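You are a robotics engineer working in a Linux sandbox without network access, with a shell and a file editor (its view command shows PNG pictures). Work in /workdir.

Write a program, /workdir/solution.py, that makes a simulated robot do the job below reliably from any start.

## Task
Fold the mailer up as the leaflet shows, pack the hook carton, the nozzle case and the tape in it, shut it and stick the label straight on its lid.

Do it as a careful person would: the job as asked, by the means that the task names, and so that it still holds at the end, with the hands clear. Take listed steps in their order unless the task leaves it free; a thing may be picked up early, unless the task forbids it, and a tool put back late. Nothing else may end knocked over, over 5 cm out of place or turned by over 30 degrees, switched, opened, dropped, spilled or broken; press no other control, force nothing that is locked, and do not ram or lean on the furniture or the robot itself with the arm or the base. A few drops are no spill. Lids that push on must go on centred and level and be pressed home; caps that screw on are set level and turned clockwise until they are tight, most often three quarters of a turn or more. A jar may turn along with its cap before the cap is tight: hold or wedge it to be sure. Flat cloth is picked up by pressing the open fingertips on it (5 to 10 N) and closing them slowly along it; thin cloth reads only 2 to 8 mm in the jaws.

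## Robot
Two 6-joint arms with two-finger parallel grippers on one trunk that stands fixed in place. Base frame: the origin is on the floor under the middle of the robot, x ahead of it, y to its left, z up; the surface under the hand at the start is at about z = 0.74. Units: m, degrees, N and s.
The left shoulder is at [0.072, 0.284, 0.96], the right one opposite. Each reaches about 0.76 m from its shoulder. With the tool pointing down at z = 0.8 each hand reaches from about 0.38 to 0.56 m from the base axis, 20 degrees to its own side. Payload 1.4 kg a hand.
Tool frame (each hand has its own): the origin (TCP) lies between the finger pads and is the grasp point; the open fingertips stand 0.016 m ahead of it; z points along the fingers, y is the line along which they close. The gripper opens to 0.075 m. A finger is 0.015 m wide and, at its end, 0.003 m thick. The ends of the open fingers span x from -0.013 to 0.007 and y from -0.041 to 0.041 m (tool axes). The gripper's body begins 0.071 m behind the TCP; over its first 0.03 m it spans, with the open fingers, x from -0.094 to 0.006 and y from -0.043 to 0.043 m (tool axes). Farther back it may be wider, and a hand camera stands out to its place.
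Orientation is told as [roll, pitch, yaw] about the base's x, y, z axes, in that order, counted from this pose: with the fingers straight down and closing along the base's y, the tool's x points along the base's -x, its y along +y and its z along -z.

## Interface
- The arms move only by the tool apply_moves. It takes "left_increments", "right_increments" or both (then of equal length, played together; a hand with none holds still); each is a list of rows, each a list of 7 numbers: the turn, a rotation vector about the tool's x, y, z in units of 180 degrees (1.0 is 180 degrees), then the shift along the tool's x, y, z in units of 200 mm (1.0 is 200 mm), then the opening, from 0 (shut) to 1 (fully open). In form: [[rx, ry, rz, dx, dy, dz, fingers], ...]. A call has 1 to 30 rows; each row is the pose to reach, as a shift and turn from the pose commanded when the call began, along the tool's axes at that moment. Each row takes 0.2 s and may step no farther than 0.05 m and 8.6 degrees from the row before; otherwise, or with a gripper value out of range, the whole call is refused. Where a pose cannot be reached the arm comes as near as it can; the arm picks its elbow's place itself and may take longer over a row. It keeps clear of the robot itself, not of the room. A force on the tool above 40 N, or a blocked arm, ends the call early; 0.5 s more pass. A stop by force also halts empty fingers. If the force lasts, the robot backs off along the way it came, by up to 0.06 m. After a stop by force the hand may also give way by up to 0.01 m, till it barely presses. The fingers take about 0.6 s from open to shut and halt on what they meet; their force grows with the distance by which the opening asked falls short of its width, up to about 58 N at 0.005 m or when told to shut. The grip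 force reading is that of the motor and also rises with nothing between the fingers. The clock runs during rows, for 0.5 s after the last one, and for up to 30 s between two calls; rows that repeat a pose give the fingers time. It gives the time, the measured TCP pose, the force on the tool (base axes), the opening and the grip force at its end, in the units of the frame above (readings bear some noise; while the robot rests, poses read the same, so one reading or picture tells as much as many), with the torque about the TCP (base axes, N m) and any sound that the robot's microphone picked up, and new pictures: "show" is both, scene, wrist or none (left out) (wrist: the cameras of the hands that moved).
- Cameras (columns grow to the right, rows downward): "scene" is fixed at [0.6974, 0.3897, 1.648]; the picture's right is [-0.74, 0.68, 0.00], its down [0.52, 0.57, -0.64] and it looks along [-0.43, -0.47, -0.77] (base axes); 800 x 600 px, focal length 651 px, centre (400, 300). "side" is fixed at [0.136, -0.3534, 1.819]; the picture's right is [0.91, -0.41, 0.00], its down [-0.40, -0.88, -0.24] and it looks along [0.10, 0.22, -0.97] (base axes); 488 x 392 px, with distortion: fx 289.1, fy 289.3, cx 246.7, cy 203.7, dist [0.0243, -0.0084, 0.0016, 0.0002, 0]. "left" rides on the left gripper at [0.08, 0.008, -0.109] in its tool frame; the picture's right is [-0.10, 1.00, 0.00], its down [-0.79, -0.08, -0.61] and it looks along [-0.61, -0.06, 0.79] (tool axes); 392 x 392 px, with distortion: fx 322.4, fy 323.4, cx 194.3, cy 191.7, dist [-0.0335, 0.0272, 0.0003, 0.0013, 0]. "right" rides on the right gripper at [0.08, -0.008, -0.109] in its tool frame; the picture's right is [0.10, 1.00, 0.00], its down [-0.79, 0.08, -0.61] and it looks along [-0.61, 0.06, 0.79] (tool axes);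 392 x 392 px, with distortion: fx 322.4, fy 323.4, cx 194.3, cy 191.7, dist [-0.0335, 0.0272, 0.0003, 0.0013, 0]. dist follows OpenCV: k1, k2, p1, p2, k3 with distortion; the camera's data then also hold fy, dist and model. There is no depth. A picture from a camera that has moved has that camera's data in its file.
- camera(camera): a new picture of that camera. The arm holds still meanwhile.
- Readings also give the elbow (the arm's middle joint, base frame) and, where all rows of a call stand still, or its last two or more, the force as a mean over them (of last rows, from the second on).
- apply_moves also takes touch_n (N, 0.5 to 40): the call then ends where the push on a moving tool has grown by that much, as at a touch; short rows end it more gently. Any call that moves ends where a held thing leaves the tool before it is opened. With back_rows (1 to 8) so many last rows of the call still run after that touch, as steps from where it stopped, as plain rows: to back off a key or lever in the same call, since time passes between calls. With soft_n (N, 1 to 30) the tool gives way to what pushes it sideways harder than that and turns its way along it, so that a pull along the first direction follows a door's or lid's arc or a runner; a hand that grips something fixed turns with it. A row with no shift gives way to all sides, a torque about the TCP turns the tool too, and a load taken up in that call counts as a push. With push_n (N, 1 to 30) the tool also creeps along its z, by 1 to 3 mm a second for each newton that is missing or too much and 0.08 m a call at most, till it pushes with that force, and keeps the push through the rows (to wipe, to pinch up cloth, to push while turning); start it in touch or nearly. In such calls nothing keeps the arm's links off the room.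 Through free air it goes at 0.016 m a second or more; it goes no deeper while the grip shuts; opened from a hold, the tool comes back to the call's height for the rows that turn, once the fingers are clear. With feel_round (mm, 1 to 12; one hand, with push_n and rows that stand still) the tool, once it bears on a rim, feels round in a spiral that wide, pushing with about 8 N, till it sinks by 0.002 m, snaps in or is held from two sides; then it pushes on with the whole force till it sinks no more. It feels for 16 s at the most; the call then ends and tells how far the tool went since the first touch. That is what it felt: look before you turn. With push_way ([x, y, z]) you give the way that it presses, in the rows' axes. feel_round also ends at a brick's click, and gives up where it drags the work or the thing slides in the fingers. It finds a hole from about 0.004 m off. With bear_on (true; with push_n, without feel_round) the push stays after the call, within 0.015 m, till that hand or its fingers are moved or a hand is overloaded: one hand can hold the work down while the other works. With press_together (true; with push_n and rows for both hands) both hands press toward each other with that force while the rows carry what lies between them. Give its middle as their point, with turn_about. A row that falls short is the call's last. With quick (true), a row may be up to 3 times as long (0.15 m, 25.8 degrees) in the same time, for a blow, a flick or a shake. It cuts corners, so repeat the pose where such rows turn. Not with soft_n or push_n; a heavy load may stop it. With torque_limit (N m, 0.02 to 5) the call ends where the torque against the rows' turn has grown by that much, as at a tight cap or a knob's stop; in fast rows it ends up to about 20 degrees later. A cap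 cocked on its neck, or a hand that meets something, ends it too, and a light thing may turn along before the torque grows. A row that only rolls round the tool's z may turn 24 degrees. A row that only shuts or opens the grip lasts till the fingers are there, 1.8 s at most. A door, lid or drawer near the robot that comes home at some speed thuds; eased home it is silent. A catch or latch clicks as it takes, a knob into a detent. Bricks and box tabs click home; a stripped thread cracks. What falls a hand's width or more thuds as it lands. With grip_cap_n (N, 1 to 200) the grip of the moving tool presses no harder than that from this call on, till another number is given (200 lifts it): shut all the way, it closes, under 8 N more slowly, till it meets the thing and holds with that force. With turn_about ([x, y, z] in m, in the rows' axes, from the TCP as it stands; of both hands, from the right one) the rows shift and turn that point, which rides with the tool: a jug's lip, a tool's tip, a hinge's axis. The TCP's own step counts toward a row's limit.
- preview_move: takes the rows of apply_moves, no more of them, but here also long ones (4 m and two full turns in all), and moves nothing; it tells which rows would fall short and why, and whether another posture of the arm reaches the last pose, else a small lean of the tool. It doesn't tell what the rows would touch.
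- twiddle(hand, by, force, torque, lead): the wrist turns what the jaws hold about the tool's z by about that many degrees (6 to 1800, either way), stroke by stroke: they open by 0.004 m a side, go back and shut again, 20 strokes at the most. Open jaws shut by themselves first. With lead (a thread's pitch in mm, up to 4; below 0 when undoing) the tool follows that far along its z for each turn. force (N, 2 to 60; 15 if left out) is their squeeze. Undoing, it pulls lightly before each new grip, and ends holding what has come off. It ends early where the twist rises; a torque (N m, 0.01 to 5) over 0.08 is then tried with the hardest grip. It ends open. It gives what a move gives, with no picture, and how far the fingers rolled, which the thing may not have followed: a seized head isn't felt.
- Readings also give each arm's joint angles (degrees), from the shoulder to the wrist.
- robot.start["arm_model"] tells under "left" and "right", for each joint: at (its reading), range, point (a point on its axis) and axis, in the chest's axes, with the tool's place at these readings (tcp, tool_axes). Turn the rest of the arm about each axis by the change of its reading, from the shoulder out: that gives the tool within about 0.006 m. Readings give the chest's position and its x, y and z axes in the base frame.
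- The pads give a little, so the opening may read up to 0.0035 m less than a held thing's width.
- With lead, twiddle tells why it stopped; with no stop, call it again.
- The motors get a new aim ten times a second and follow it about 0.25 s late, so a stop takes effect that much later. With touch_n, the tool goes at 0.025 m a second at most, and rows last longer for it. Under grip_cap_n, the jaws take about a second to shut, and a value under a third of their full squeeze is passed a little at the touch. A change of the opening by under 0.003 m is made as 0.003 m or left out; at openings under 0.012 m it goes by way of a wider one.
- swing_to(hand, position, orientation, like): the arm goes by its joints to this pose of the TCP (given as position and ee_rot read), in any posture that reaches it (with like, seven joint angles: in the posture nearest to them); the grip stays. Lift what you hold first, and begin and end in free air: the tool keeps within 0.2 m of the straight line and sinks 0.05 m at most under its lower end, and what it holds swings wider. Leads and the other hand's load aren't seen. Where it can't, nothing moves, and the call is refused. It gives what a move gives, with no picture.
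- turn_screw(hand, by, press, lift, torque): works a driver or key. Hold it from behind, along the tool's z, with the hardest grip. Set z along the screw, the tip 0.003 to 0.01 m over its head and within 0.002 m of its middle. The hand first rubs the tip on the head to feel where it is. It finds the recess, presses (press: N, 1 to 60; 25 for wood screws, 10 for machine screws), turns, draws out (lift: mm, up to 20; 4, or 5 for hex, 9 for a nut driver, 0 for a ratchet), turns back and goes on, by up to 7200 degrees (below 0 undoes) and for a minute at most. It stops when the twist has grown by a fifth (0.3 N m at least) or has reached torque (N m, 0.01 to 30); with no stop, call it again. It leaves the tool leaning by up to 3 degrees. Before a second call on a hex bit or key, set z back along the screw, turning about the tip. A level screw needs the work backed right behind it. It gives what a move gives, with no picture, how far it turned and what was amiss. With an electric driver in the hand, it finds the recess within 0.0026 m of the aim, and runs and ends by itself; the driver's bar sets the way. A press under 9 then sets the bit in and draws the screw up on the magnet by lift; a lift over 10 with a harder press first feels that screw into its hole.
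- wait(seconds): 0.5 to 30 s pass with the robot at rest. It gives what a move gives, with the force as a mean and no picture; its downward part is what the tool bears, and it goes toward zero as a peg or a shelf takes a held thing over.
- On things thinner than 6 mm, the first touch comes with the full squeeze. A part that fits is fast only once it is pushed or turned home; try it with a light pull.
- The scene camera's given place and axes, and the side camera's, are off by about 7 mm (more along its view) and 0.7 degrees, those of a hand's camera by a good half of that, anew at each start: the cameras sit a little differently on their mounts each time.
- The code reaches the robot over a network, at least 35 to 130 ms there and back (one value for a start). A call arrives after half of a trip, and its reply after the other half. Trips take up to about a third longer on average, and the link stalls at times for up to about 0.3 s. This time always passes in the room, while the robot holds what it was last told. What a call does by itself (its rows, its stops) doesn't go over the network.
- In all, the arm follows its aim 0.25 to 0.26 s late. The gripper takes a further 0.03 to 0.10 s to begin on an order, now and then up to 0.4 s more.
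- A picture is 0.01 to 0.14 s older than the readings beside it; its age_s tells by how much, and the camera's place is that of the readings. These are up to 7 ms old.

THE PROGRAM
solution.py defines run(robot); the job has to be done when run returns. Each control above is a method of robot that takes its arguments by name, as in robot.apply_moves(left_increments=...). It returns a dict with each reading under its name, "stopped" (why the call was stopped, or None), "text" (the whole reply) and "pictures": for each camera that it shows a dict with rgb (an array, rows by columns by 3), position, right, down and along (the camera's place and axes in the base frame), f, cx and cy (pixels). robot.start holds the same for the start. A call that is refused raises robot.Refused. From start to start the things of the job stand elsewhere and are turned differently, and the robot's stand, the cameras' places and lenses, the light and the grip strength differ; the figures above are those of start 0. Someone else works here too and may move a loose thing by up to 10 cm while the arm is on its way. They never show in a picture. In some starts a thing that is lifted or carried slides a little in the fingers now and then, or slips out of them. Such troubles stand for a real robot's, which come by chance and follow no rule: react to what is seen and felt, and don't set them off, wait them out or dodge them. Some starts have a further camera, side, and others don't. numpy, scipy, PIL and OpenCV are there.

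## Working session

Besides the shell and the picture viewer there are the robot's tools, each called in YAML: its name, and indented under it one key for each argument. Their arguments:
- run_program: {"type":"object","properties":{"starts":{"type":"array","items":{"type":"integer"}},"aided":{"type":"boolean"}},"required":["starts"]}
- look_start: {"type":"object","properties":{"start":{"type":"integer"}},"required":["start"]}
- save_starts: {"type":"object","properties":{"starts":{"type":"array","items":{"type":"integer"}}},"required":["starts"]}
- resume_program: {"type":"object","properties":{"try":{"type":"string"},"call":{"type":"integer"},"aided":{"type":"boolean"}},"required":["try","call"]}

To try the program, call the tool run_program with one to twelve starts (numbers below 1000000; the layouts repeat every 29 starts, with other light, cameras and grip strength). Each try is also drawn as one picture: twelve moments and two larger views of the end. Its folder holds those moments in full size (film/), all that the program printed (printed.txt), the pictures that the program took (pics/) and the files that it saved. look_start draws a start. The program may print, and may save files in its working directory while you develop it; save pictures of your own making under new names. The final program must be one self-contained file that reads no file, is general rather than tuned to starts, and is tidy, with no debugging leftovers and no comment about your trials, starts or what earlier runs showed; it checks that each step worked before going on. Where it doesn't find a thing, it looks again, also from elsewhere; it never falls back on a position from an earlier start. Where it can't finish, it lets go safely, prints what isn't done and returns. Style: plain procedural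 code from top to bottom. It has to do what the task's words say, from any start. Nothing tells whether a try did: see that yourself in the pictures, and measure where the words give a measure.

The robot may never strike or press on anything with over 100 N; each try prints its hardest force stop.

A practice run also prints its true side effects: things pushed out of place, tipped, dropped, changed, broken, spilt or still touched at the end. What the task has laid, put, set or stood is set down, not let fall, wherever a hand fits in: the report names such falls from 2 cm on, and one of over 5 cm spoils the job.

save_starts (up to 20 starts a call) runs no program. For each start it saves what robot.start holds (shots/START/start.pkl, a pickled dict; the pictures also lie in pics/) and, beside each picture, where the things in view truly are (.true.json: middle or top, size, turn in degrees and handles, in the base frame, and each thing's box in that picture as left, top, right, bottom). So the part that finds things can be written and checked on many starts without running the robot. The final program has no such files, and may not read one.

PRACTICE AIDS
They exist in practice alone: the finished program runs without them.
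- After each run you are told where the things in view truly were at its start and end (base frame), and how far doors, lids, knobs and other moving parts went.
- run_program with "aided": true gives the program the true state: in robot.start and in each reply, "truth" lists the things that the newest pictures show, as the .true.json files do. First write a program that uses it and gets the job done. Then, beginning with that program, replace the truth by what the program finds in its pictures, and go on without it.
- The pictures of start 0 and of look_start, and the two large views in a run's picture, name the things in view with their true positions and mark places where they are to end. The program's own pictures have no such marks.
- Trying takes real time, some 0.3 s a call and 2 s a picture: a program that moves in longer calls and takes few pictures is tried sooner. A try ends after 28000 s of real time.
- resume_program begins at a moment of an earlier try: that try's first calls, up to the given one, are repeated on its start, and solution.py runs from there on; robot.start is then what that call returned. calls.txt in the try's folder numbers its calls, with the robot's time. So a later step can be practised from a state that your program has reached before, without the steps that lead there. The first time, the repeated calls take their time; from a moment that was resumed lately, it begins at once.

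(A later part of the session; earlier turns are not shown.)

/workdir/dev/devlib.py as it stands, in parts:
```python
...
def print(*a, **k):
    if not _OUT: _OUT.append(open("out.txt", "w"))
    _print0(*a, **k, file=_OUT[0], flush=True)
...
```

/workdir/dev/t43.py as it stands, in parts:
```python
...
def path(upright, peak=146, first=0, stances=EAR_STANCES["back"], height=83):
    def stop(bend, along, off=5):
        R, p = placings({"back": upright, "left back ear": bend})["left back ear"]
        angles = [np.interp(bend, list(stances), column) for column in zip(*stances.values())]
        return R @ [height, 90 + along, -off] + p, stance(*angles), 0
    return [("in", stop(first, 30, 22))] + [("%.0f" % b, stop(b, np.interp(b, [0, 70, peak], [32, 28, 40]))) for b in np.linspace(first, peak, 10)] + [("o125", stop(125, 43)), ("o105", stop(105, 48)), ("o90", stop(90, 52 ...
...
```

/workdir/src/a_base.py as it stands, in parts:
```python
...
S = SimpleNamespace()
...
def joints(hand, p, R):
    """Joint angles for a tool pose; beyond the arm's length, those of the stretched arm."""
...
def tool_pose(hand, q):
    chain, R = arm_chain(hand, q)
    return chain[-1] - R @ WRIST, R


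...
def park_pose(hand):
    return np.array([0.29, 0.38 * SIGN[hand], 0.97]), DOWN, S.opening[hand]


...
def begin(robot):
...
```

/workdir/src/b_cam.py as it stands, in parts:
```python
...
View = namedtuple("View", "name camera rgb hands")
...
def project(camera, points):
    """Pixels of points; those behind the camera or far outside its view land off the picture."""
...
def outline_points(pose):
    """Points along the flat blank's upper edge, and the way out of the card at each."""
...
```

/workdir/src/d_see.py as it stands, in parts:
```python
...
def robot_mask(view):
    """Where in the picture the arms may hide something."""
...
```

```bash
cd /workdir && cat src/h_lid.py src/i_label.py; ls runs | grep ^152; ls runs/152_start180 runs/152_start180/* | head -50
```

```text
# ---------------------------------------------------------------- the lid

LID = 67.5  # height of the shut lid, mm
SHUT = {"back": 90.5, "lid": 90, "flap": 89, "left wing": 89, "right wing": 89}


def on_lid(lid, flap, u, v):
    """Point on the outer face of the lid or its flap, from its place on the flat blank."""
    R, p = placings({"back": 90, "lid": lid, "flap": flap})["lid" if u < 223 else "flap"]
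    return R @ [u, v, 0] + p


def lid_lean():
    """How far the lid has come from upright toward shut."""
    return S.folds["back"] + S.folds["lid"] - 90


def take_side(hand):
    """Pinch a finished side wall from above."""
    axes = leaning(0, 48)
    travel({hand: at(hand, (-32, 135, 110), leaning(15, 30), 26)})
    trace(hand, [((-26, 90, 84), leaning(0, 44), 26)])
    trace(hand, [((-14, 90, 48), axes, 26)], step=0.015)
    trace(hand, [((-14, 90, 48), axes, 0)], rest=3, grip_cap_n=200)
    if not pinches_card(hand):
        raise Failed("the %s side wall is not caught" % hand)


def leave_side(hand):
    let_go(hand, 26, 0)
    trace(hand, [((-26, 90, 82), leaning(0, 44), 26), ((-32, 135, 110), leaning(15, 30), 26)], step=0.025)


def crease_flap():
    """Pinch the flap and fold it right over, so that it springs back to about square.

    The lid is tipped back meanwhile, as the hand cannot point upward.
    """
    def stop(lid, flap, opening=0, back=0):
        point, axes, _ = grip("flap", {"back": 90, "lid": lid, "flap": flap}, (254, 50), 35)
        return point - back * axes[:, 2], axes @ turn(Z, 180), opening

    lid, flap = lid_lean(), S.folds["flap"]
    travel({"right": at("right", *stop(lid, flap, 45, 60))})
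    trace("right", [stop(lid, flap, 45)], step=0.02)
    trace("right", [stop(lid, flap)], rest=3, grip_cap_n=200)
    trace("right", [stop(-15, 30), stop(-30, 70), stop(-44, 110), stop(-53, 135), stop(-54, 140)], swing=5)
    peek("peak", "scene", *HANDS)  #dev
    pause(4)
    trace("right", [stop(-44, 115), stop(-25, 90), stop(0, 80)], swing=5)
    trace("right", [stop(0, 80, 24)], rest=2)
    trace("right", [stop(-4, 80, 24, 55)])


def crease_wing(hand):
    """Pinch a wing and fold it square; it springs half way back."""
    def stop(bend, opening, back=0):
        point, axes, _ = grip("left wing", {"back": 90, "lid": lid, "left wing": bend}, (176, 120), 22)
        return point - back * axes[:, 2], axes, opening

    lid, first = lid_lean(), max(S.folds[hand + " wing"], -8) + 2
    travel({hand: at(hand, *stop(first + 3, 56, 50))})
    trace(hand, [stop(first, 56)], step=0.02)
    trace(hand, [stop(first, 0)], rest=3, grip_cap_n=200)
    trace(hand, [stop(bend, 0) for bend in np.linspace(first, 96, 8)], rest=6)
    trace(hand, [stop(72, 0), stop(52, 0)])
    trace(hand, [stop(52, 24)], rest=2)
    trace(hand, [stop(52, 24, 45)])


def flatten_wing(hand, gap):
    """Push a creased wing in with one finger and squeeze it toward the lid, so that it springs back to square."""
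    def stop(v, opening, off=1):
        return R @ [168, v, -off] + p, axes, opening, 1

    folds = {"back": 90, "lid": lid_lean()}
    R, p = placings(folds)["lid"]
    axes = grip("left wing", folds, (176, 120), 22)[1]
    travel({hand: at(hand, *stop(158, 34, -55))})
    trace(hand, [stop(142, 34, 9)])
    trace(hand, [stop(84, 34, 9), stop(68, 32, 4), stop(59, 28)], step=0.012)
    trace(hand, [stop(58, gap)], rest=6)
    peek("squeezed", "scene", hand)  #dev
    trace(hand, [stop(60, 30), stop(74, 36, 4), stop(125, 36, 7)], step=0.015)


def fold_wing(hand):
    """Fold a wing till it stays about square; a wing that stands out would catch on the side wall."""
    wing = hand + " wing"
    locate(hand, viewpoint="front")
    for gap in (11, 11, 9.5, 8):
        if S.folds[wing] < 35:
            crease_wing(hand)
            locate(hand, worked={wing: 50}, viewpoint="front")
        if S.folds[wing] >= 35:
            flatten_wing(hand, gap)
            locate(hand, worked={wing: 83}, viewpoint="front")
        if S.folds[wing] > 79.5:
            return
    raise Failed("the %s does not stay in" % wing)


def crease_lid():
    locate("left")
    take_side("left")
    shift_mailer("left", (0.45, free_y("box", [(0.45, 0)], -0.09, 0.01), 0))
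    lean_on("left", 20)
    locate("right", viewpoint="front")
    for _ in range(2):
        crease_flap()
        locate("right", worked={"flap": 76, "lid": -5}, viewpoint="front")
        if S.folds["flap"] > 55:
            break
    else:
        raise Failed("the flap does not stay folded")
    shift_mailer("left", (0.405, free_y("box", [(0.405, 0)], 0.005, 0.05), 0))
    lean_on("left")
    fold_wing("right")
    take_side("right")
    leave_side("left")
    shift_mailer("right", (0.405, free_y("wings", [(0.405, 0)], -0.15, 0.03), 0))
    lean_on("right")
    fold_wing("left")


def astride(lid, flap, ahead, along=42, slack=0):
    """Stop with the near fingertip on the flap, so far from its crease, and the far finger on the lid."""
    axes = stance(-90, ahead, 0) @ turn(Y, -np.interp(lid + flap, [70, 150], [35, 15]))
    front, ridge = on_lid(lid, flap, 223 + along, 0), on_lid(lid, 0, 222.9, 0)
    down = on_lid(lid, 0, 221.9, 0) - ridge
    back = ridge + down * ((front - ridge) @ axes[:, 2]) / (down @ axes[:, 2]) * (ahead < lid)
    return front, axes, (back - front) @ axes[:, 1] + slack, -1


def on_ridge(lid, u, ahead, opening, down=0):
    """Stop with the far finger's tip on the lid."""
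    return on_lid(lid, 0, u, 0) - [0, 0, down], stance(-90, ahead, 0) @ turn(Y, -15), opening, 1


def shut_lid(hand):
    """Hold the flap folded under between the jaws, swing the lid down, let the flap out and press the lid home.

    Tells whether the fingers got down to the box's rim.
    """
    first = lid_lean()
    least = np.clip(first, 0, 46)
    point, *rest = astride(first, np.clip(S.folds["flap"], 70, 82), least, slack=10)
    travel({hand: at(hand, point + [0, 110, 15], stance(-90, least, 42), *rest[1:])})
    trace(hand, [(point + [0, 0, 12], *rest)], step=0.02)
    for lid, flap, ahead, *more in ((first, 94 - min(first, 0), -4, 42, 10), (5, 102, -6, 42, 4), (8, 115, -3), (14, 118, 20),
                                    (27, 118, 34), (40, 118, 44), (52, 118, 46), (63, 118, 46, 38)):
        trace(hand, [astride(max(lid, first), flap, max(ahead, least - 6), *more)], step=0.008, swing=5)
        peek("%d %d" % (lid, flap), "scene", hand)  #dev
    trace(hand, [on_ridge(68, 203, 30, 45, 2)], step=0.008, swing=5)
    trace(hand, [on_ridge(72, 203, 12, 45, 2)], step=0.008, swing=5)
    peek("72", "scene", hand)  #dev
    trace(hand, [on_ridge(90, 203, 5, 45, 4)], step=0.004)
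    bear_down(13, hand, most=6)
    pause(2)
    peek("home", "scene", hand)  #dev
    home = tip_height(hand) < LID
    trace(hand, [on_ridge(90, 203, 5, 45, -12)], step=0.004)
    trace(hand, [on_ridge(90, 203, 5, 45, -110)], step=0.015)
    return home


def close():
    """A lid whose flap missed the box springs half open again."""
    park("left")
    shift_mailer("right", (0.42, np.clip(S.pose[1], -0.08, -0.02), -17))
    leave_side("right")
    for _ in range(3):
        locate("right", worked={"flap": 76}, viewpoint="front")
        home = shut_lid("right")
        S.folds.update(SHUT)
        locate("right", worked={"lid": 90})
        if lid_lean() > 70:
            break
    if not home or lid_lean() <= 70:
        raise Failed("the lid does not go home")
    S.folds.update(SHUT)
    S.locked.update(SHUT)


# ---------------------------------------------------------------- the label

LABEL_PLACE = -20  # v of the label's middle on the lid, mm


def label_grip(dip, slant, u, v, z, opening=0.0, roll=0.0):
    """Stop for the lower pad, with the jaws over and under the label's near edge.

    The hand slants in from the left, and the plane between its jaws dips toward the label's far edge.
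    """
    axes = turn(X, roll) @ turn(Y, dip) @ turn(Z, -slant) @ np.column_stack([-Y, -Z, X])
    return np.array([u, v, z], float), axes, opening, 1


def on_corner(dip, back=0):
    """Place along u and height of the pinch when the label's near strip is bent up by the dip."""
    out, z = polar(dip, 17 + back)
    return -15 - out, z - 1.5


def choose_scoop(place):
    """Dip and slant at which the left hand reaches the label, and a stop from which it sees it."""
    choices = []
    for dips, slants in (((35, 45, 30, 55), (20, 25, 30, 15, 10)), ((45, 55, 65), (20, 30, 38, 45))):
        for dip, slant in ((dip, slant) for dip in dips for slant in slants):
            stops = [label_grip(dip, slant, u, v, FEEDER + z, opening, roll) for u, v, z, opening, roll in (
                (-60, 15, 60, 40, 0), (-62, 40, -8, 30, 0), (-30, 40, 10, 30, 0), (-30, 40, 80, 0, 24))]
            choices.append(([at("left", *stop, pose=place) for stop in stops], (dip, slant, stops[0])))
    return within_reach("left", choices, "label")


def find_label():
    """The label's x, y and yaw and its height (mm) as the left hand sees them, and that hand's dip and slant."""
    place = search("label")
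    for _ in range(4):
        dip, slant, stop = choose_scoop(place)
        travel({"left": at("left", *stop, pose=place)})
        S.tag = "find label"  #dev
        view = look("left")
        score, seen = spot(view, "label", place, 0.16, 0.002)
        seen, level, share = fit_label(view, seen, FEEDER) if score > 0.4 else (place, 0, 0)
        print("label %.2f share %.2f level %.1f" % (score, share, level), (seen - place) * [1000, 1000, 1], dip, slant)  #dev
        judge("label", seen)  #dev
        if share < 0.4:
            park("left")
            place = search("label")
        elif (np.abs(seen - place) < [0.015, 0.015, 8]).all():
            return seen, level, dip, slant
        else:
            place = seen
    raise Failed("the label is not seen well enough")


def take_label():
    """Scoop up the label's free left corner, pinch it and peel the label off sideways. Gives the hand's slant."""
    place, level, dip, slant = find_label()

    def stop(u, v, z, opening=0.0, roll=0.0):
        return label_grip(dip, slant, u, v, level + z, opening, roll)

    opening, (u, z) = np.interp(dip, [35, 65], [26, 42]), on_corner(dip)
    under = min(-36, -43.5 + 8 / np.tan(np.radians(dip)))
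    trace("left", [stop(-62, 44, 30, opening), stop(-62, 44, -8, opening)], place, step=0.015)
    trace("left", [stop(under, 40, -8, opening)], place, step=0.008)
    trace("left", [stop(under, 40, -2, opening), stop(u, 40, z, opening)], place, step=0.005)
    trace("left", [stop(u, 40, z)], place, rest=3, grip_cap_n=200)
    lab("shut", "left")  #dev
    way = [stop(*([0, line, 0] + turn(X, roll) @ [u, 40 - line, z]), roll=roll)
           for roll, line in ((8, 28), (16, 25), (24, 15), (24, -10), (24, -50), (24, -150))]
    trace("left", way, place, step=0.005, swing=3)
    lab("off", "left", "scene")  #dev
    return slant


def label_error(held):
    """How far the label lies from its place on the lid (u, v in mm, yaw) as the right hand sees both from above."""
    view = look("right")
    guess = np.r_[S.pose[:2] * 1000, 0, 0, 0, S.pose[2], [S.folds[hinge] for hinge in HINGES]]
    state, _ = fit_mailer([view], guess, np.r_[8, 8, 3, 1, 1, 3, np.full(len(HINGES), 0.3)])
    axes = turn(Z, state[5])[:2, :2]
    wanted = np.r_[(state[:2] + axes @ [0.5, LABEL_PLACE]) / 1000, state[5]]
    seen, _, share = fit_label(view, wanted, LID + state[2] + 1, held)
    error = np.r_[(seen - wanted)[:2] @ axes * 1000, seen[2] - wanted[2]]
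    print("label error", error, "share %.2f" % share, (state - guess)[:6])  #dev
    lab("   ")  #dev
    return error if share > 0.4 else None


def lay_label(slant):
    """Rest the label's far edge on the lid and slide it straight, pin that edge and draw the lower finger out.

    Laid flat it would stick at once. Tells whether there was a label in the hand.
    """
    def stop(u, v, z, opening=0.0):
        return label_grip(30, slant, u, v, LID + 8 + z, opening)

    (u, z), (out, up) = on_corner(30), on_corner(30, 40)
    origin, axes = frame_of(S.pose)
    place = np.r_[(origin + axes @ [-0.001, LABEL_PLACE / 1000, 0])[:2], S.pose[2]]
    travel({"left": at("left", *stop(u, 40, 80), pose=place), "right": at("right", *VIEWPOINTS["lid"])})
    trace("left", [stop(u, 40, z)], place, step=0.008)
    S.tag = "laid"  #dev
    for attempt in range(5):
        error = label_error(held=True)
        if error is None and not attempt:
            trace("left", [stop(u, 40, 80)], place)
            return False
        if error is None or (np.abs(error) < [1.5, 3, 1.2]).all():
            break
        place = place - np.r_[axes[:2, :2] @ error[:2] / 1000, error[2]]
        trace("left", [stop(u, 40, z)], place, step=0.004, swing=2)
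    pin = stance(0, 10, 22)
    travel({"right": at("right", (32, 50, 110), pin, 0)})
    trace("right", [((32, 40, LID + 8), pin)], step=0.012)
    trace("right", [((32, 40, LID - 2), pin)], step=0.004)
    bear_down(12, "right")
    rep("pinned", "right")  #dev
    lab("pinned", "scene")  #dev
    trace("left", [stop(u, 40, z - 5, 12)], place, rest=3)
    trace("left", [stop(out, 40, up - 7, 12)], place, step=0.005)
    lab("free", "scene")  #dev
    trace("left", [stop(out, 80, 70, 12)], place)
    park("left")
    return True


def press_label():
    """Dab the label down all over, from its far edge to its near one; wiping would drag the box along."""
    axes, depth = stance(0, 10, 10), LID - lag("right")[2]
    way = [((32, 40, LID + 12), axes)]
    for u, columns in ((32, 1), (0, -1), (-30, 1)):
        for v in (60, 40, 20, 0, -20)[::columns]:
            way += [((u, v, z), axes) for z in (LID + 8, depth, depth, depth, LID + 8)]
    trace("right", way, step=0.02)
    trace("right", [((-40, 60, LID + 70), axes)])


def label():
    for _ in range(3):
        park(*HANDS)
        if lay_label(take_label()):
            break
    else:
        raise Failed("the label is not caught")
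    press_label()
    locate("right", viewpoint="lid")
    error = label_error(held=False)
    park("right")
    if error is None or abs(error[2]) > 5:
        raise Failed("the label does not lie straight on the lid")
152_start174
152_start175
152_start176
152_start177
152_start178
152_start179
152_start180
152_start181
152_start182
152_start183
152_start184
152_start185
runs/152_start180/calls.txt
runs/152_start180/film.png
runs/152_start180/printed.txt
runs/152_start180/solution.py

runs/152_start180:
calls.txt
film.png
printed.txt
solution.py
```

save_starts:
  starts: [177,178,180,181,184]

```text
shots/177: start.pkl, pics/000_scene.true.json, pics/000_right.true.json, pics/000_left.true.json, pics/000_side.true.json
shots/178: start.pkl, pics/000_scene.true.json, pics/000_right.true.json, pics/000_left.true.json, pics/000_side.true.json
shots/180: start.pkl, pics/000_scene.true.json, pics/000_right.true.json, pics/000_left.true.json, pics/000_side.true.json
shots/181: start.pkl, pics/000_scene.true.json, pics/000_right.true.json, pics/000_left.true.json, pics/000_side.true.json
shots/184: start.pkl, pics/000_scene.true.json, pics/000_right.true.json, pics/000_left.true.json, pics/000_side.true.json
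```

```bash
cd /workdir && sed -n 1,40p runs/152_start181/calls.txt | cut -c1-260; df -h . | tail -1; nproc
```

```text
1 2.2 s apply_moves
2 2.2 s camera
3 2.3 s camera
4 10.7 s apply_moves
5 12.4 s apply_moves
6 13.2 s apply_moves
7 14.0 s apply_moves
8 14.7 s apply_moves
9 15.5 s apply_moves
10 16.3 s apply_moves
11 17.1 s apply_moves
12 17.8 s apply_moves
13 18.6 s apply_moves
14 19.4 s apply_moves
15 20.1 s apply_moves
16 21.3 s apply_moves
17 22.1 s apply_moves
18 22.9 s apply_moves
19 24.2 s apply_moves
20 25.0 s apply_moves
21 26.4 s apply_moves
22 27.1 s apply_moves
23 28.3 s apply_moves
24 29.1 s apply_moves
25 30.2 s apply_moves
26 31.0 s apply_moves
27 31.8 s apply_moves
28 32.6 s apply_moves
29 33.3 s apply_moves
30 34.7 s apply_moves
31 35.9 s apply_moves
32 37.1 s apply_moves
33 40.0 s apply_moves
34 40.8 s apply_moves
35 42.2 s apply_moves
36 43.4 s apply_moves
37 44.8 s apply_moves
38 48.6 s apply_moves
/dev/vda        252G  4.2G   77G   6% /
2
```

```bash
cd /workdir && python3 -c "
from PIL import Image
a=[Image.open(f'shots/{n}/pics/000_{c}.png').convert('RGB') for n in (181,184) for c in ('scene','side')]
im=Image.new('RGB',(1290,1200))
im.paste(a[0],(0,0)); im.paste(a[1],(800,0)); im.paste(a[2],(0,600)); im.paste(a[3],(800,600)); im.save('v/a.png')
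"; python3 -c "
import json
for n in (181,184):
    d=json.load(open(f'/workdir/shots/{n}/pics/000_scene.true.json'))
    d=d if isinstance(d,list) else d.get('things',d)
    for t in d:
        if 'centre' in t: print(n,t['name'],t['centre'],t.get('yaw'),t.get('size'))
    print(json.load(open(f'/workdir/shots/{n}/pics/000_scene.json')))
"
```

```text
181 mailer [0.407, -0.069, 0.741] -59.0 [0.186, 0.108, 0.003]
181 hook carton [0.518, -0.391, 0.752] 102.0 [0.075, 0.048, 0.016]
181 nozzle case [0.597, -0.38, 0.752] 92.0 [0.062, 0.04, 0.016]
181 tape [0.676, -0.368, 0.752] -82.0 [0.049, 0.049, 0.016]
181 label [0.419, 0.359, 0.815] -86.0 [0.1, 0.091, 0.0]
181 mailer left wall top [0.323, 0.069, 0.741] None None
181 mailer left inner wall [0.304, 0.099, 0.741] None None
181 mailer left front ear [0.275, -0.016, 0.741] None None
181 mailer left outer wall [0.342, 0.039, 0.741] None None
181 mailer left back ear [0.421, 0.073, 0.741] None None
181 mailer front wall [0.334, -0.114, 0.741] None None
181 mailer back wall [0.481, -0.024, 0.741] None None
181 mailer left lid wing [0.498, 0.111, 0.741] None None
181 mailer lid [0.554, 0.02, 0.741] None None
181 mailer right front ear [0.394, -0.21, 0.741] None None
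{'position': [0.1775, 0.7077, 1.4576], 'right': [-0.9087, -0.4175, 0.0], 'down': [-0.2685, 0.5845, -0.7657], 'along': [0.3197, -0.6958, -0.6432], 'f': 617.7, 'cx': 400.0, 'cy': 300.0, 'age_s': 0.076}
184 mailer [0.43, -0.177, 0.741] -101.0 [0.186, 0.108, 0.003]
184 hook carton [0.544, -0.429, 0.752] 69.0 [0.075, 0.048, 0.016]
184 nozzle case [0.616, -0.463, 0.752] 59.0 [0.062, 0.04, 0.016]
184 tape [0.688, -0.497, 0.752] -115.0 [0.049, 0.049, 0.016]
184 label [0.461, 0.259, 0.815] -101.0 [0.1, 0.091, 0.0]
184 mailer left front ear [0.369, -0.049, 0.741] None None
184 mailer front wall [0.345, -0.16, 0.741] None None
184 mailer left outer wall [0.455, -0.054, 0.741] None None
184 mailer left wall top [0.462, -0.019, 0.741] None None
184 mailer left inner wall [0.469, 0.016, 0.741] None None
184 mailer right front ear [0.324, -0.272, 0.741] None None
184 mailer left back ear [0.536, -0.082, 0.741] None None
184 mailer back wall [0.515, -0.194, 0.741] None None
184 mailer right outer wall [0.405, -0.301, 0.741] None None
184 mailer right inner wall [0.391, -0.37, 0.741] None None
{'position': [0.1333, 0.6186, 1.4579], 'right': [-0.8587, -0.5124, 0.0], 'down': [-0.3153, 0.5284, -0.7883], 'along': [0.404, -0.6769, -0.6153], 'f': 660.6, 'cx': 400.0, 'cy': 300.0, 'age_s': 0.078}
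```

View /workdir/v/a.png

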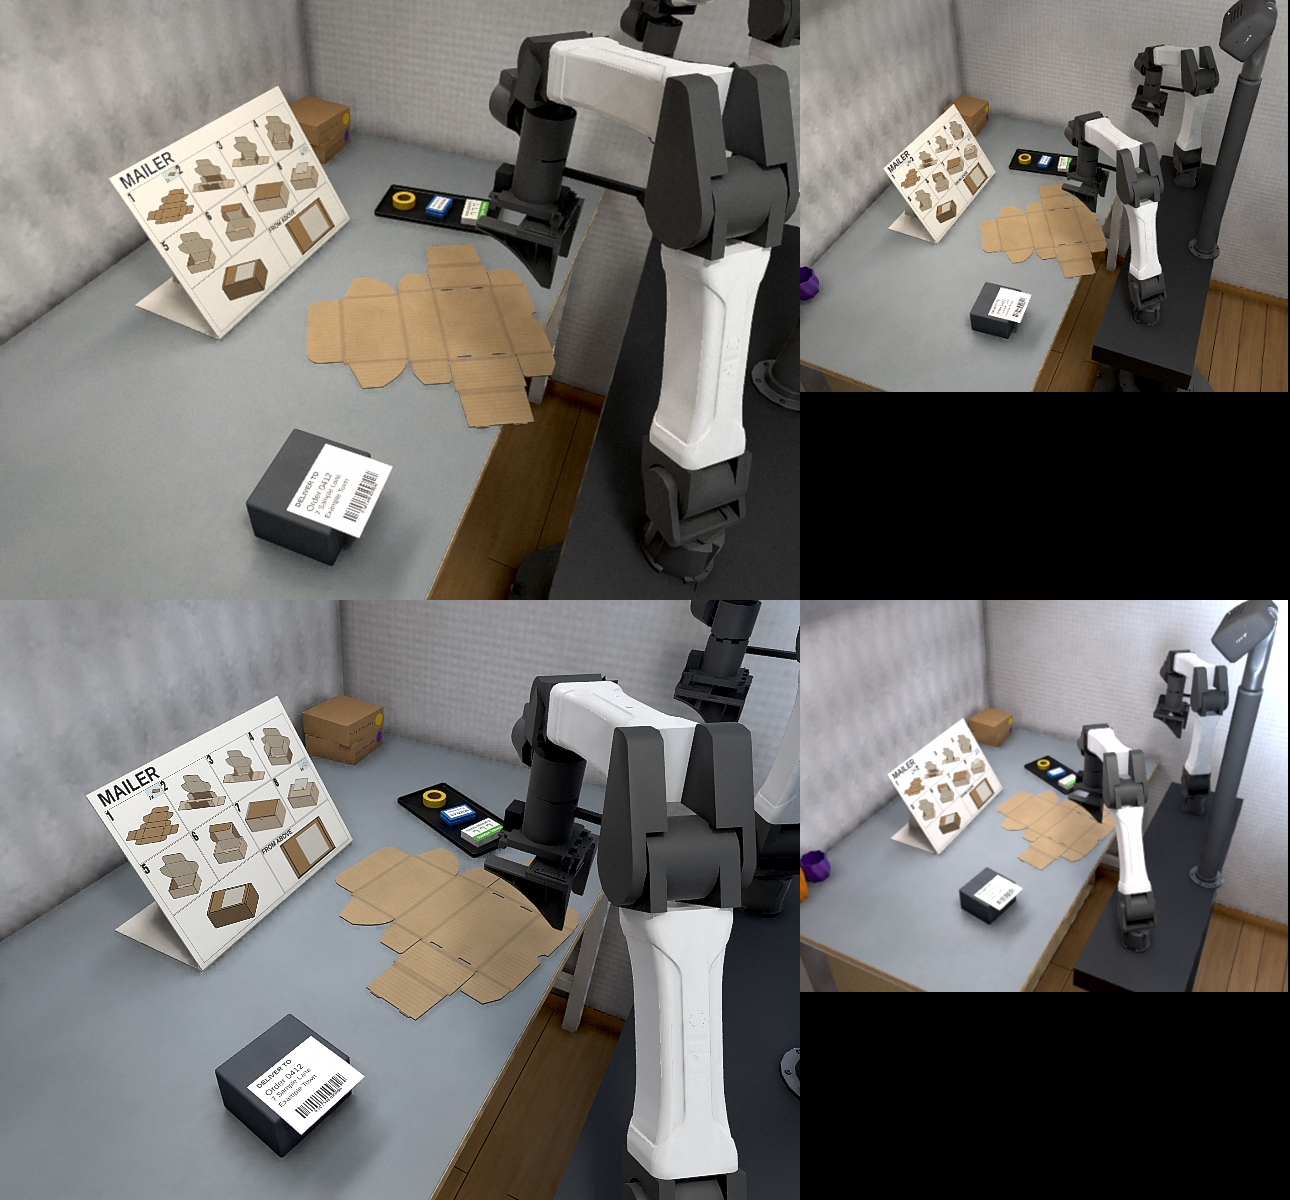

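```bash
cd /workdir && cat dev/load.py; ls shots | wc -l; cat > dev/t62.py <<'EOF'
import sys; sys.path.insert(0,'dev')
exec(open('dev/load.py').read())
import glob, json, pickle
class R0: pass
rows=[]
for d in sorted(glob.glob('shots/*'), key=lambda d:int(d.split('/')[1])):
    r=R0(); r.start=pickle.load(open(d+'/start.pkl','rb')); begin(r)
    T=json.load(open(d+'/pics/000_scene.true.json')); T=T if isinstance(T,list) else T['things']
    m=[t for t in T if t['name']=='mailer']
    if not m: continue
    pose=np.r_[m[0]['centre'][:2],(m[0]['yaw']+180)%180-90]
    pts=outline_points(pose)[0]
    def hid(hl,hr):
        out=[]
        for n,c in S.fixed.items():
            hands={}
            for h,a in (('left',hl),('right',hr)):
                q=joints(h,*park_pose(h)[:2]); q[0]-=a
                hands[h]=(*tool_pose(h,q),0.075)
            v=View(n,c,r.start['pictures'][n]['rgb'],hands)
            mask=robot_mask(v); px=project(c,pts)
            out.append(cv2.remap(np.float32(mask),np.float32(px[None]),None,cv2.INTER_NEAREST,borderValue=1).mean())
        return out
    h0=hid(0,0)
    if min(h0)>0.15 or h0[0]>0.3:
        print(d, [np.round(c.p,2) for c in S.fixed.values()], 'park',np.round(h0,2), *['L%d %s'%(a,np.round(hid(a,0),2)) for a in (25,50,75)])
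    rows.append(S.fixed['scene'].p)
rows=np.array(rows); print(len(rows), rows.min(0), rows.max(0))
EOF
python3 dev/t62.py
```

```text
import glob
exec("".join(open(f).read() for f in sorted(glob.glob("/workdir/src/*.py"))))
import pickle, json, sys, time
np.set_printoptions(precision=1, suppress=True, linewidth=200)
def start_of(st): return pickle.load(open(f"/workdir/shots/{st}/start.pkl", "rb"))
def truth_of(st):
    T = {}
    for f in glob.glob(f"/workdir/shots/{st}/pics/*.true.json"):
        for t in json.load(open(f))["things"]: T[t["name"]] = t
    return T
134
shots/2 [array([0.5, 0.7, 1.4]), array([ 0.1, -0.2,  2.1])] park [0.3 0. ] L25 [0. 0.] L50 [0. 0.] L75 [0. 0.]
shots/5 [array([0.5, 0.8, 1.5]), array([-0.1,  0.7,  1.5])] park [0.2 0.5] L25 [0.  0.6] L50 [0.  0.8] L75 [0.  0.7]
shots/8 [array([ 0.1, -0.6,  1.7]), array([0.9, 0.6, 1.9])] park [0.7 0. ] L25 [0.7 0. ] L50 [0.7 0. ] L75 [0.7 0. ]
shots/9 [array([0.5, 0.8, 1.5]), array([0.4, 1.4, 1.9])] park [0.2 0.3] L25 [0.  0.1] L50 [0. 0.] L75 [0. 0.]
shots/10 [array([0.3, 0.7, 1.4]), array([0.8, 1.2, 2. ])] park [0.7 0. ] L25 [0. 0.] L50 [0. 0.] L75 [0. 0.]
shots/11 [array([0.1, 0.9, 1.9]), array([0.8, 0.8, 1.9])] park [0.6 0.1] L25 [0.4 0. ] L50 [0.2 0. ] L75 [0. 0.]
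shots/12 [array([0.2, 0.8, 1.4]), array([ 0. , -0.3,  1.8])] park [0.6 0.2] L25 [0.9 0.2] L50 [0.1 0.2] L75 [0.  0.2]
shots/13 [array([0.1, 0.9, 1.6]), array([0.8, 0.6, 1.4])] park [0.6 0. ] L25 [0.7 0. ] L50 [0.5 0. ] L75 [0. 0.]
shots/14 [array([0.4, 0.6, 1.7]), array([-0.2,  1.3,  1.8])] park [0.2 0.3] L25 [0.  0.5] L50 [0.  0.6] L75 [0.  0.3]
shots/15 [array([0.1, 0.6, 1.4]), array([-0.1,  1.2,  1.8])] park [0.6 0.7] L25 [0.9 0.9] L50 [0.4 0.6] L75 [0.  0.2]
shots/17 [array([-0.1,  1. ,  1.6]), array([0.6, 0.8, 1.4])] park [0.3 0. ] L25 [0.5 0. ] L50 [0.7 0. ] L75 [0.3 0. ]
shots/19 [array([0.2, 0.7, 1.5]), array([0.6, 1.2, 2. ])] park [0.9 0.3] L25 [0.5 0.2] L50 [0. 0.] L75 [0. 0.]
shots/20 [array([-0.1,  0.5,  1.5]), array([0.7, 0.6, 1.5])] park [0.6 0. ] L25 [0.6 0. ] L50 [0.6 0. ] L75 [0.6 0. ]
shots/23 [array([0.2, 0.8, 1.4]), array([0.8, 0.7, 1.4])] park [0.6 0. ] L25 [0.8 0. ] L50 [0.5 0. ] L75 [0. 0.]
shots/25 [array([0. , 1.4, 1.8]), array([0.6, 1.1, 1.6])] park [0.3 0.3] L25 [0.5 0.1] L50 [0.5 0. ] L75 [0. 0.]
shots/27 [array([0.1, 0.7, 1.5]), array([-0. ,  1.3,  1.9])] park [0.4 0.5] L25 [0.8 0.7] L50 [0.5 0.6] L75 [0.  0.2]
shots/152 [array([-0.1,  1.3,  1.8]), array([0.1, 0.7, 1.4])] park [0.4 0.7] L25 [0.7 0.9] L50 [0.4 0.2] L75 [0. 0.]
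shots/153 [array([0.2, 0.7, 1.5]), array([0.5, 1.1, 2.1])] park [0.9 0.2] L25 [0.5 0. ] L50 [0. 0.] L75 [0. 0.]
shots/178 [array([0.1, 1.5, 1.8]), array([0.5, 0.8, 1.4])] park [0.5 0.4] L25 [0.6 0. ] L50 [0.5 0. ] L75 [0. 0.]
shots/181 [array([0.2, 0.7, 1.5]), array([-0. ,  1.2,  2. ])] park [0.8 0.7] L25 [0.7 0.4] L50 [0.  0.2] L75 [0. 0.]
shots/184 [array([0.1, 0.6, 1.5]), array([-0.1,  1.2,  1.9])] park [0.8 0.9] L25 [0.6 0.6] L50 [0.  0.4] L75 [0.  0.1]
shots/1000 [array([-1. ,  1.3,  2.1]), array([0.7, 0.7, 1.5])] park [0.4 0. ] L25 [0.4 0. ] L50 [0.5 0. ] L75 [0.8 0. ]
shots/1001 [array([0.2, 0.7, 1.4]), array([-0.1,  1.3,  1.7])] park [0.6 0.5] L25 [0.8 0.8] L50 [0.4 0.5] L75 [0.  0.2]
shots/1003 [array([-0.4,  0.8,  1.6]), array([-0.1,  1.4,  1.8])] park [0.5 0.3] L25 [0.5 0.4] L50 [0.5 0.5] L75 [0.9 0.2]
shots/1004 [array([-0. ,  0.7,  1.9]), array([0.8, 0.5, 1.7])] park [0.4 0. ] L25 [0.3 0. ] L50 [0.1 0. ] L75 [0. 0.]
shots/1005 [array([0.2, 0.6, 1.6]), array([0.6, 1.1, 2.1])] park [0.7 0.3] L25 [0.2 0. ] L50 [0. 0.] L75 [0. 0.]
shots/1008 [array([0.3, 1.2, 1.6]), array([-0.2,  1.4,  1.8])] park [0.2 0.3] L25 [0.2 0.5] L50 [0.  0.6] L75 [0.  0.3]
shots/1010 [array([0.3, 0.8, 1.4]), array([0.7, 1.4, 1.9])] park [0.7 0.2] L25 [0.7 0. ] L50 [0. 0.] L75 [0. 0.]
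shots/1011 [array([-0. ,  1. ,  2.2]), array([0.4, 0.7, 1.6])] park [0.5 0.6] L25 [0.3 0. ] L50 [0.2 0. ] L75 [0. 0.]
shots/1013 [array([-0. ,  1. ,  1.7]), array([-0.3,  1.7,  2.2])] park [0.5 0.6] L25 [0.8 0.8] L50 [0.6 0.7] L75 [0.3 0.5]
shots/1014 [array([0.1, 0.7, 1.4]), array([-0.2,  1.3,  1.7])] park [0.4 0.5] L25 [0.3 0.7] L50 [0.8 0.7] L75 [0.2 0.5]
shots/1016 [array([-0. ,  1.2,  1.9]), array([0.2, 0.7, 1.5])] park [0.8 0.9] L25 [0.6 0.3] L50 [0.2 0. ] L75 [0. 0.]
shots/1018 [array([0.3, 0.7, 1.5]), array([-0.1,  1. ,  2.2])] park [0.6 0.5] L25 [0.2 0.4] L50 [0.  0.2] L75 [0. 0.]
shots/1019 [array([0.7, 1.4, 1.9]), array([0.2, 0.8, 1.5])] park [0.4 0.8] L25 [0.  0.7] L50 [0. 0.] L75 [0. 0.]
shots/1024 [array([0.1, 1. , 1.7]), array([-0.2,  1.6,  2.2])] park [0.8 0.6] L25 [0.5 0.5] L50 [0.  0.3] L75 [0. 0.]
shots/1025 [array([0.3, 0.7, 1.4]), array([0.9, 0.6, 1.5])] park [0.9 0. ] L25 [0.4 0. ] L50 [0. 0.] L75 [0. 0.]
shots/1026 [array([0.2, 0.7, 1.6]), array([0.6, 1.1, 2.2])] park [0.9 0.3] L25 [0.5 0. ] L50 [0. 0.] L75 [0. 0.]
shots/1028 [array([0.4, 0.7, 1.4]), array([-0.2,  1.2,  1.7])] park [0.8 0.6] L25 [0.  0.7] L50 [0.  0.9] L75 [0.  0.6]
shots/1029 [array([0.4, 0.7, 1.6]), array([-0.2,  1.1,  2. ])] park [0.3 0.7] L25 [0.  0.6] L50 [0.  0.4] L75 [0. 0.]
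shots/1030 [array([0.3, 0.7, 1.3]), array([0.7, 1.1, 2. ])] park [0.9 0.1] L25 [0.7 0. ] L50 [0. 0.] L75 [0. 0.]
shots/1032 [array([0. , 0.7, 1.5]), array([0.7, 1.1, 1.7])] park [0.4 0.1] L25 [0.8 0. ] L50 [0.7 0. ] L75 [0. 0.]
shots/1033 [array([-0.1,  1. ,  2.2]), array([0.7, 1. , 1.7])] park [0.5 0.1] L25 [0.4 0. ] L50 [0.2 0. ] L75 [0. 0.]
shots/1034 [array([0.2, 0.5, 1.7]), array([ 0.7, -0.4,  1.7])] park [0.4 0. ] L25 [0. 0.] L50 [0. 0.] L75 [0. 0.]
shots/1036 [array([0.4, 1. , 1.6]), array([ 0.1, -0.5,  2.1])] park [0.6 0.3] L25 [0.5 0.3] L50 [0.  0.3] L75 [0.  0.3]
shots/1037 [array([0.1, 0.7, 1.5]), array([0.7, 0.8, 1.5])] park [0.7 0. ] L25 [0.6 0. ] L50 [0. 0.] L75 [0. 0.]
shots/1038 [array([0.2, 0.6, 1.6]), array([0.6, 1.8, 2.1])] park [0.8 0.3] L25 [0.6 0.3] L50 [0.1 0. ] L75 [0. 0.]
shots/1039 [array([0.2, 0.6, 1.7]), array([0.8, 0.7, 1.9])] park [0.4 0. ] L25 [0. 0.] L50 [0. 0.] L75 [0. 0.]
shots/1040 [array([0.6, 0.7, 1.6]), array([-0.4,  1.3,  1.8])] park [0.2 0.5] L25 [0.  0.4] L50 [0.  0.7] L75 [0.  0.8]
shots/1042 [array([0. , 0.8, 1.4]), array([0.6, 0.7, 1.5])] park [0.5 0.1] L25 [0.4 0. ] L50 [0.8 0. ] L75 [0.6 0. ]
shots/1043 [array([0.5, 0.7, 1.6]), array([-0.2,  1.1,  2.1])] park [0.3 0.8] L25 [0.  0.6] L50 [0.  0.5] L75 [0.  0.4]
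shots/1047 [array([0.4, 0.7, 1.5]), array([-0.2,  1.2,  2. ])] park [0.5 0.8] L25 [0.  0.7] L50 [0.  0.5] L75 [0.  0.2]
shots/1048 [array([0.2, 0.8, 1.4]), array([0.6, 1.5, 1.8])] park [0.4 0.5] L25 [0.6 0.2] L50 [0.7 0. ] L75 [0. 0.]
shots/1051 [array([0.1, 1. , 1.7]), array([-0.1,  1.7,  2.2])] park [0.7 0.5] L25 [0.6 0.6] L50 [0.2 0.4] L75 [0. 0.]
shots/1052 [array([0.2, 0.7, 1.4]), array([0.8, 0.6, 1.4])] park [0.9 0. ] L25 [0.7 0. ] L50 [0. 0.] L75 [0. 0.]
shots/1054 [array([0.2, 0.6, 1.5]), array([0. , 1.1, 2. ])] park [0.8 0.5] L25 [0.2 0.3] L50 [0. 0.] L75 [0. 0.]
shots/1055 [array([0.3, 0.9, 1.4]), array([-0.3,  1.4,  1.7])] park [0.3 0.6] L25 [0.6 0.7] L50 [0.  0.8] L75 [0.  0.6]
shots/1056 [array([0.1, 0.6, 1.6]), array([-0.5,  1. ,  2. ])] park [0.8 0.4] L25 [0.7 0.4] L50 [0.2 0.3] L75 [0.  0.4]
shots/1058 [array([0.2, 0.7, 1.5]), array([-0.3,  0.9,  2.1])] park [0.7 0.6] L25 [0.4 0.4] L50 [0.  0.3] L75 [0.  0.2]
shots/1061 [array([0.1, 0.9, 1.8]), array([-0.6,  1.1,  1.8])] park [0.6 0.5] L25 [0.6 0.4] L50 [0.3 0.6] L75 [0.  0.9]
shots/1063 [array([0. , 0.7, 1.4]), array([0.7, 1. , 1.6])] park [0.4 0.1] L25 [0.3 0. ] L50 [0.8 0. ] L75 [0.3 0. ]
shots/1064 [array([-0. , -0.5,  1.6]), array([ 0.6, -0.5,  1.6])] park [0.4 0.1] L25 [0.4 0.1] L50 [0.4 0.1] L75 [0.4 0.1]
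shots/1065 [array([0.5, 0.9, 1.7]), array([ 0.1, -0.2,  1.8])] park [0.5 0. ] L25 [0. 0.] L50 [0. 0.] L75 [0. 0.]
shots/1066 [array([-0.2,  1.2,  2. ]), array([0.8, 1.1, 1.8])] park [0.3 0. ] L25 [0.7 0. ] L50 [0.5 0. ] L75 [0. 0.]
shots/1068 [array([0.1, 1.1, 1.6]), array([0.8, 0.7, 1.4])] park [0.6 0. ] L25 [0.7 0. ] L50 [0.3 0. ] L75 [0. 0.]
shots/1070 [array([0.1, 0.7, 1.5]), array([-0.1,  0.9,  2.2])] park [0.8 0.5] L25 [0.8 0.3] L50 [0.3 0. ] L75 [0. 0.]
shots/1071 [array([-0. ,  0.9,  1.7]), array([0.7, 0.8, 1.9])] park [0.8 0. ] L25 [0.8 0. ] L50 [0.6 0. ] L75 [0.2 0. ]
shots/1072 [array([0.2, 0.7, 1.5]), array([0.5, 1.4, 1.8])] park [0.8 0.3] L25 [0.6 0.2] L50 [0. 0.] L75 [0. 0.]
shots/1074 [array([0.2, 0.7, 1.4]), array([0.8, 0.7, 1.9])] park [0.8 0. ] L25 [0.8 0. ] L50 [0. 0.] L75 [0. 0.]
shots/1075 [array([ 0.6, -0.7,  1.6]), array([0.1, 0.6, 1.4])] park [0.2 0.5] L25 [0.2 0.8] L50 [0.2 0.9] L75 [0.2 0.3]
shots/1077 [array([0.4, 0.7, 1.6]), array([0.5, 1.2, 2.1])] park [0.5 0.5] L25 [0.  0.2] L50 [0. 0.] L75 [0. 0.]
shots/1080 [array([0.2, 0.7, 1.5]), array([0.8, 0.6, 1.5])] park [0.8 0. ] L25 [0.4 0. ] L50 [0. 0.] L75 [0. 0.]
shots/1081 [array([ 0.1, -0.6,  1.7]), array([0.6, 0.7, 2. ])] park [0.8 0. ] L25 [0.8 0. ] L50 [0.8 0. ] L75 [0.8 0. ]
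shots/1082 [array([0.1, 1.1, 1.6]), array([-0.1,  1.8,  2.1])] park [0.6 0.5] L25 [0.6 0.5] L50 [0.  0.3] L75 [0. 0.]
shots/1083 [array([0.2, 0.6, 1.5]), array([0. , 1.2, 1.9])] park [0.4 0.6] L25 [0.  0.4] L50 [0. 0.] L75 [0. 0.]
shots/1086 [array([0.2, 0.9, 1.6]), array([0.7, 1.2, 1.9])] park [0.8 0.2] L25 [0.7 0. ] L50 [0. 0.] L75 [0. 0.]
shots/1087 [array([0.3, 0.7, 1.6]), array([-0.3,  1.2,  1.8])] park [0.5 0.3] L25 [0.1 0.5] L50 [0.  0.7] L75 [0.  0.4]
shots/1088 [array([0.2, 0.7, 1.3]), array([0.6, 1.2, 1.9])] park [0.8 0.2] L25 [1. 0.] L50 [0. 0.] L75 [0. 0.]
shots/1089 [array([0.3, 0.8, 1.9]), array([0.1, 1.8, 2.1])] park [0.2 0.4] L25 [0.  0.3] L50 [0. 0.] L75 [0. 0.]
shots/1090 [array([-0.1,  0.7,  2. ]), array([-0.7,  1.6,  2.1])] park [0.4 0.6] L25 [0.3 0.6] L50 [0.1 0.8] L75 [0.  0.7]
shots/1091 [array([-0. ,  0.9,  1.8]), array([0.6, 0.7, 1.5])] park [0.7 0. ] L25 [0.7 0. ] L50 [0.5 0. ] L75 [0. 0.]
shots/1092 [array([0.1, 0.8, 1.4]), array([0.7, 0.5, 1.6])] park [0.6 0. ] L25 [0.8 0. ] L50 [0.6 0. ] L75 [0. 0.]
shots/1095 [array([0.5, 1. , 1.8]), array([-0.4,  1. ,  2.1])] park [0.2 0.9] L25 [0.  0.6] L50 [0.  0.4] L75 [0.  0.3]
shots/1096 [array([0.1, 0.7, 1.5]), array([0.7, 0.9, 1.7])] park [0.4 0.2] L25 [0.8 0. ] L50 [0.7 0. ] L75 [0.2 0. ]
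shots/1097 [array([0.1, 0.7, 1.4]), array([0.4, 1.4, 1.9])] park [0.4 0.5] L25 [0.6 0.3] L50 [0.7 0. ] L75 [0. 0.]
134 [-1.  -0.6  1.3] [0.9 1.5 2.2]
```

```bash
cd /workdir && python3 -c "
from PIL import Image
ns=[1000,1003,1013,1024,1038,1051,1061,1082,1089,1090,1064,1036]
im=Image.new('RGB',(4*400,3*320))
for i,n in enumerate(ns):
    im.paste(Image.open(f'shots/{n}/pics/000_side.png').convert('RGB').resize((400,320)),(i%4*400,i//4*320))
im.save('v/a.png')"
```

```text
(no output)
```

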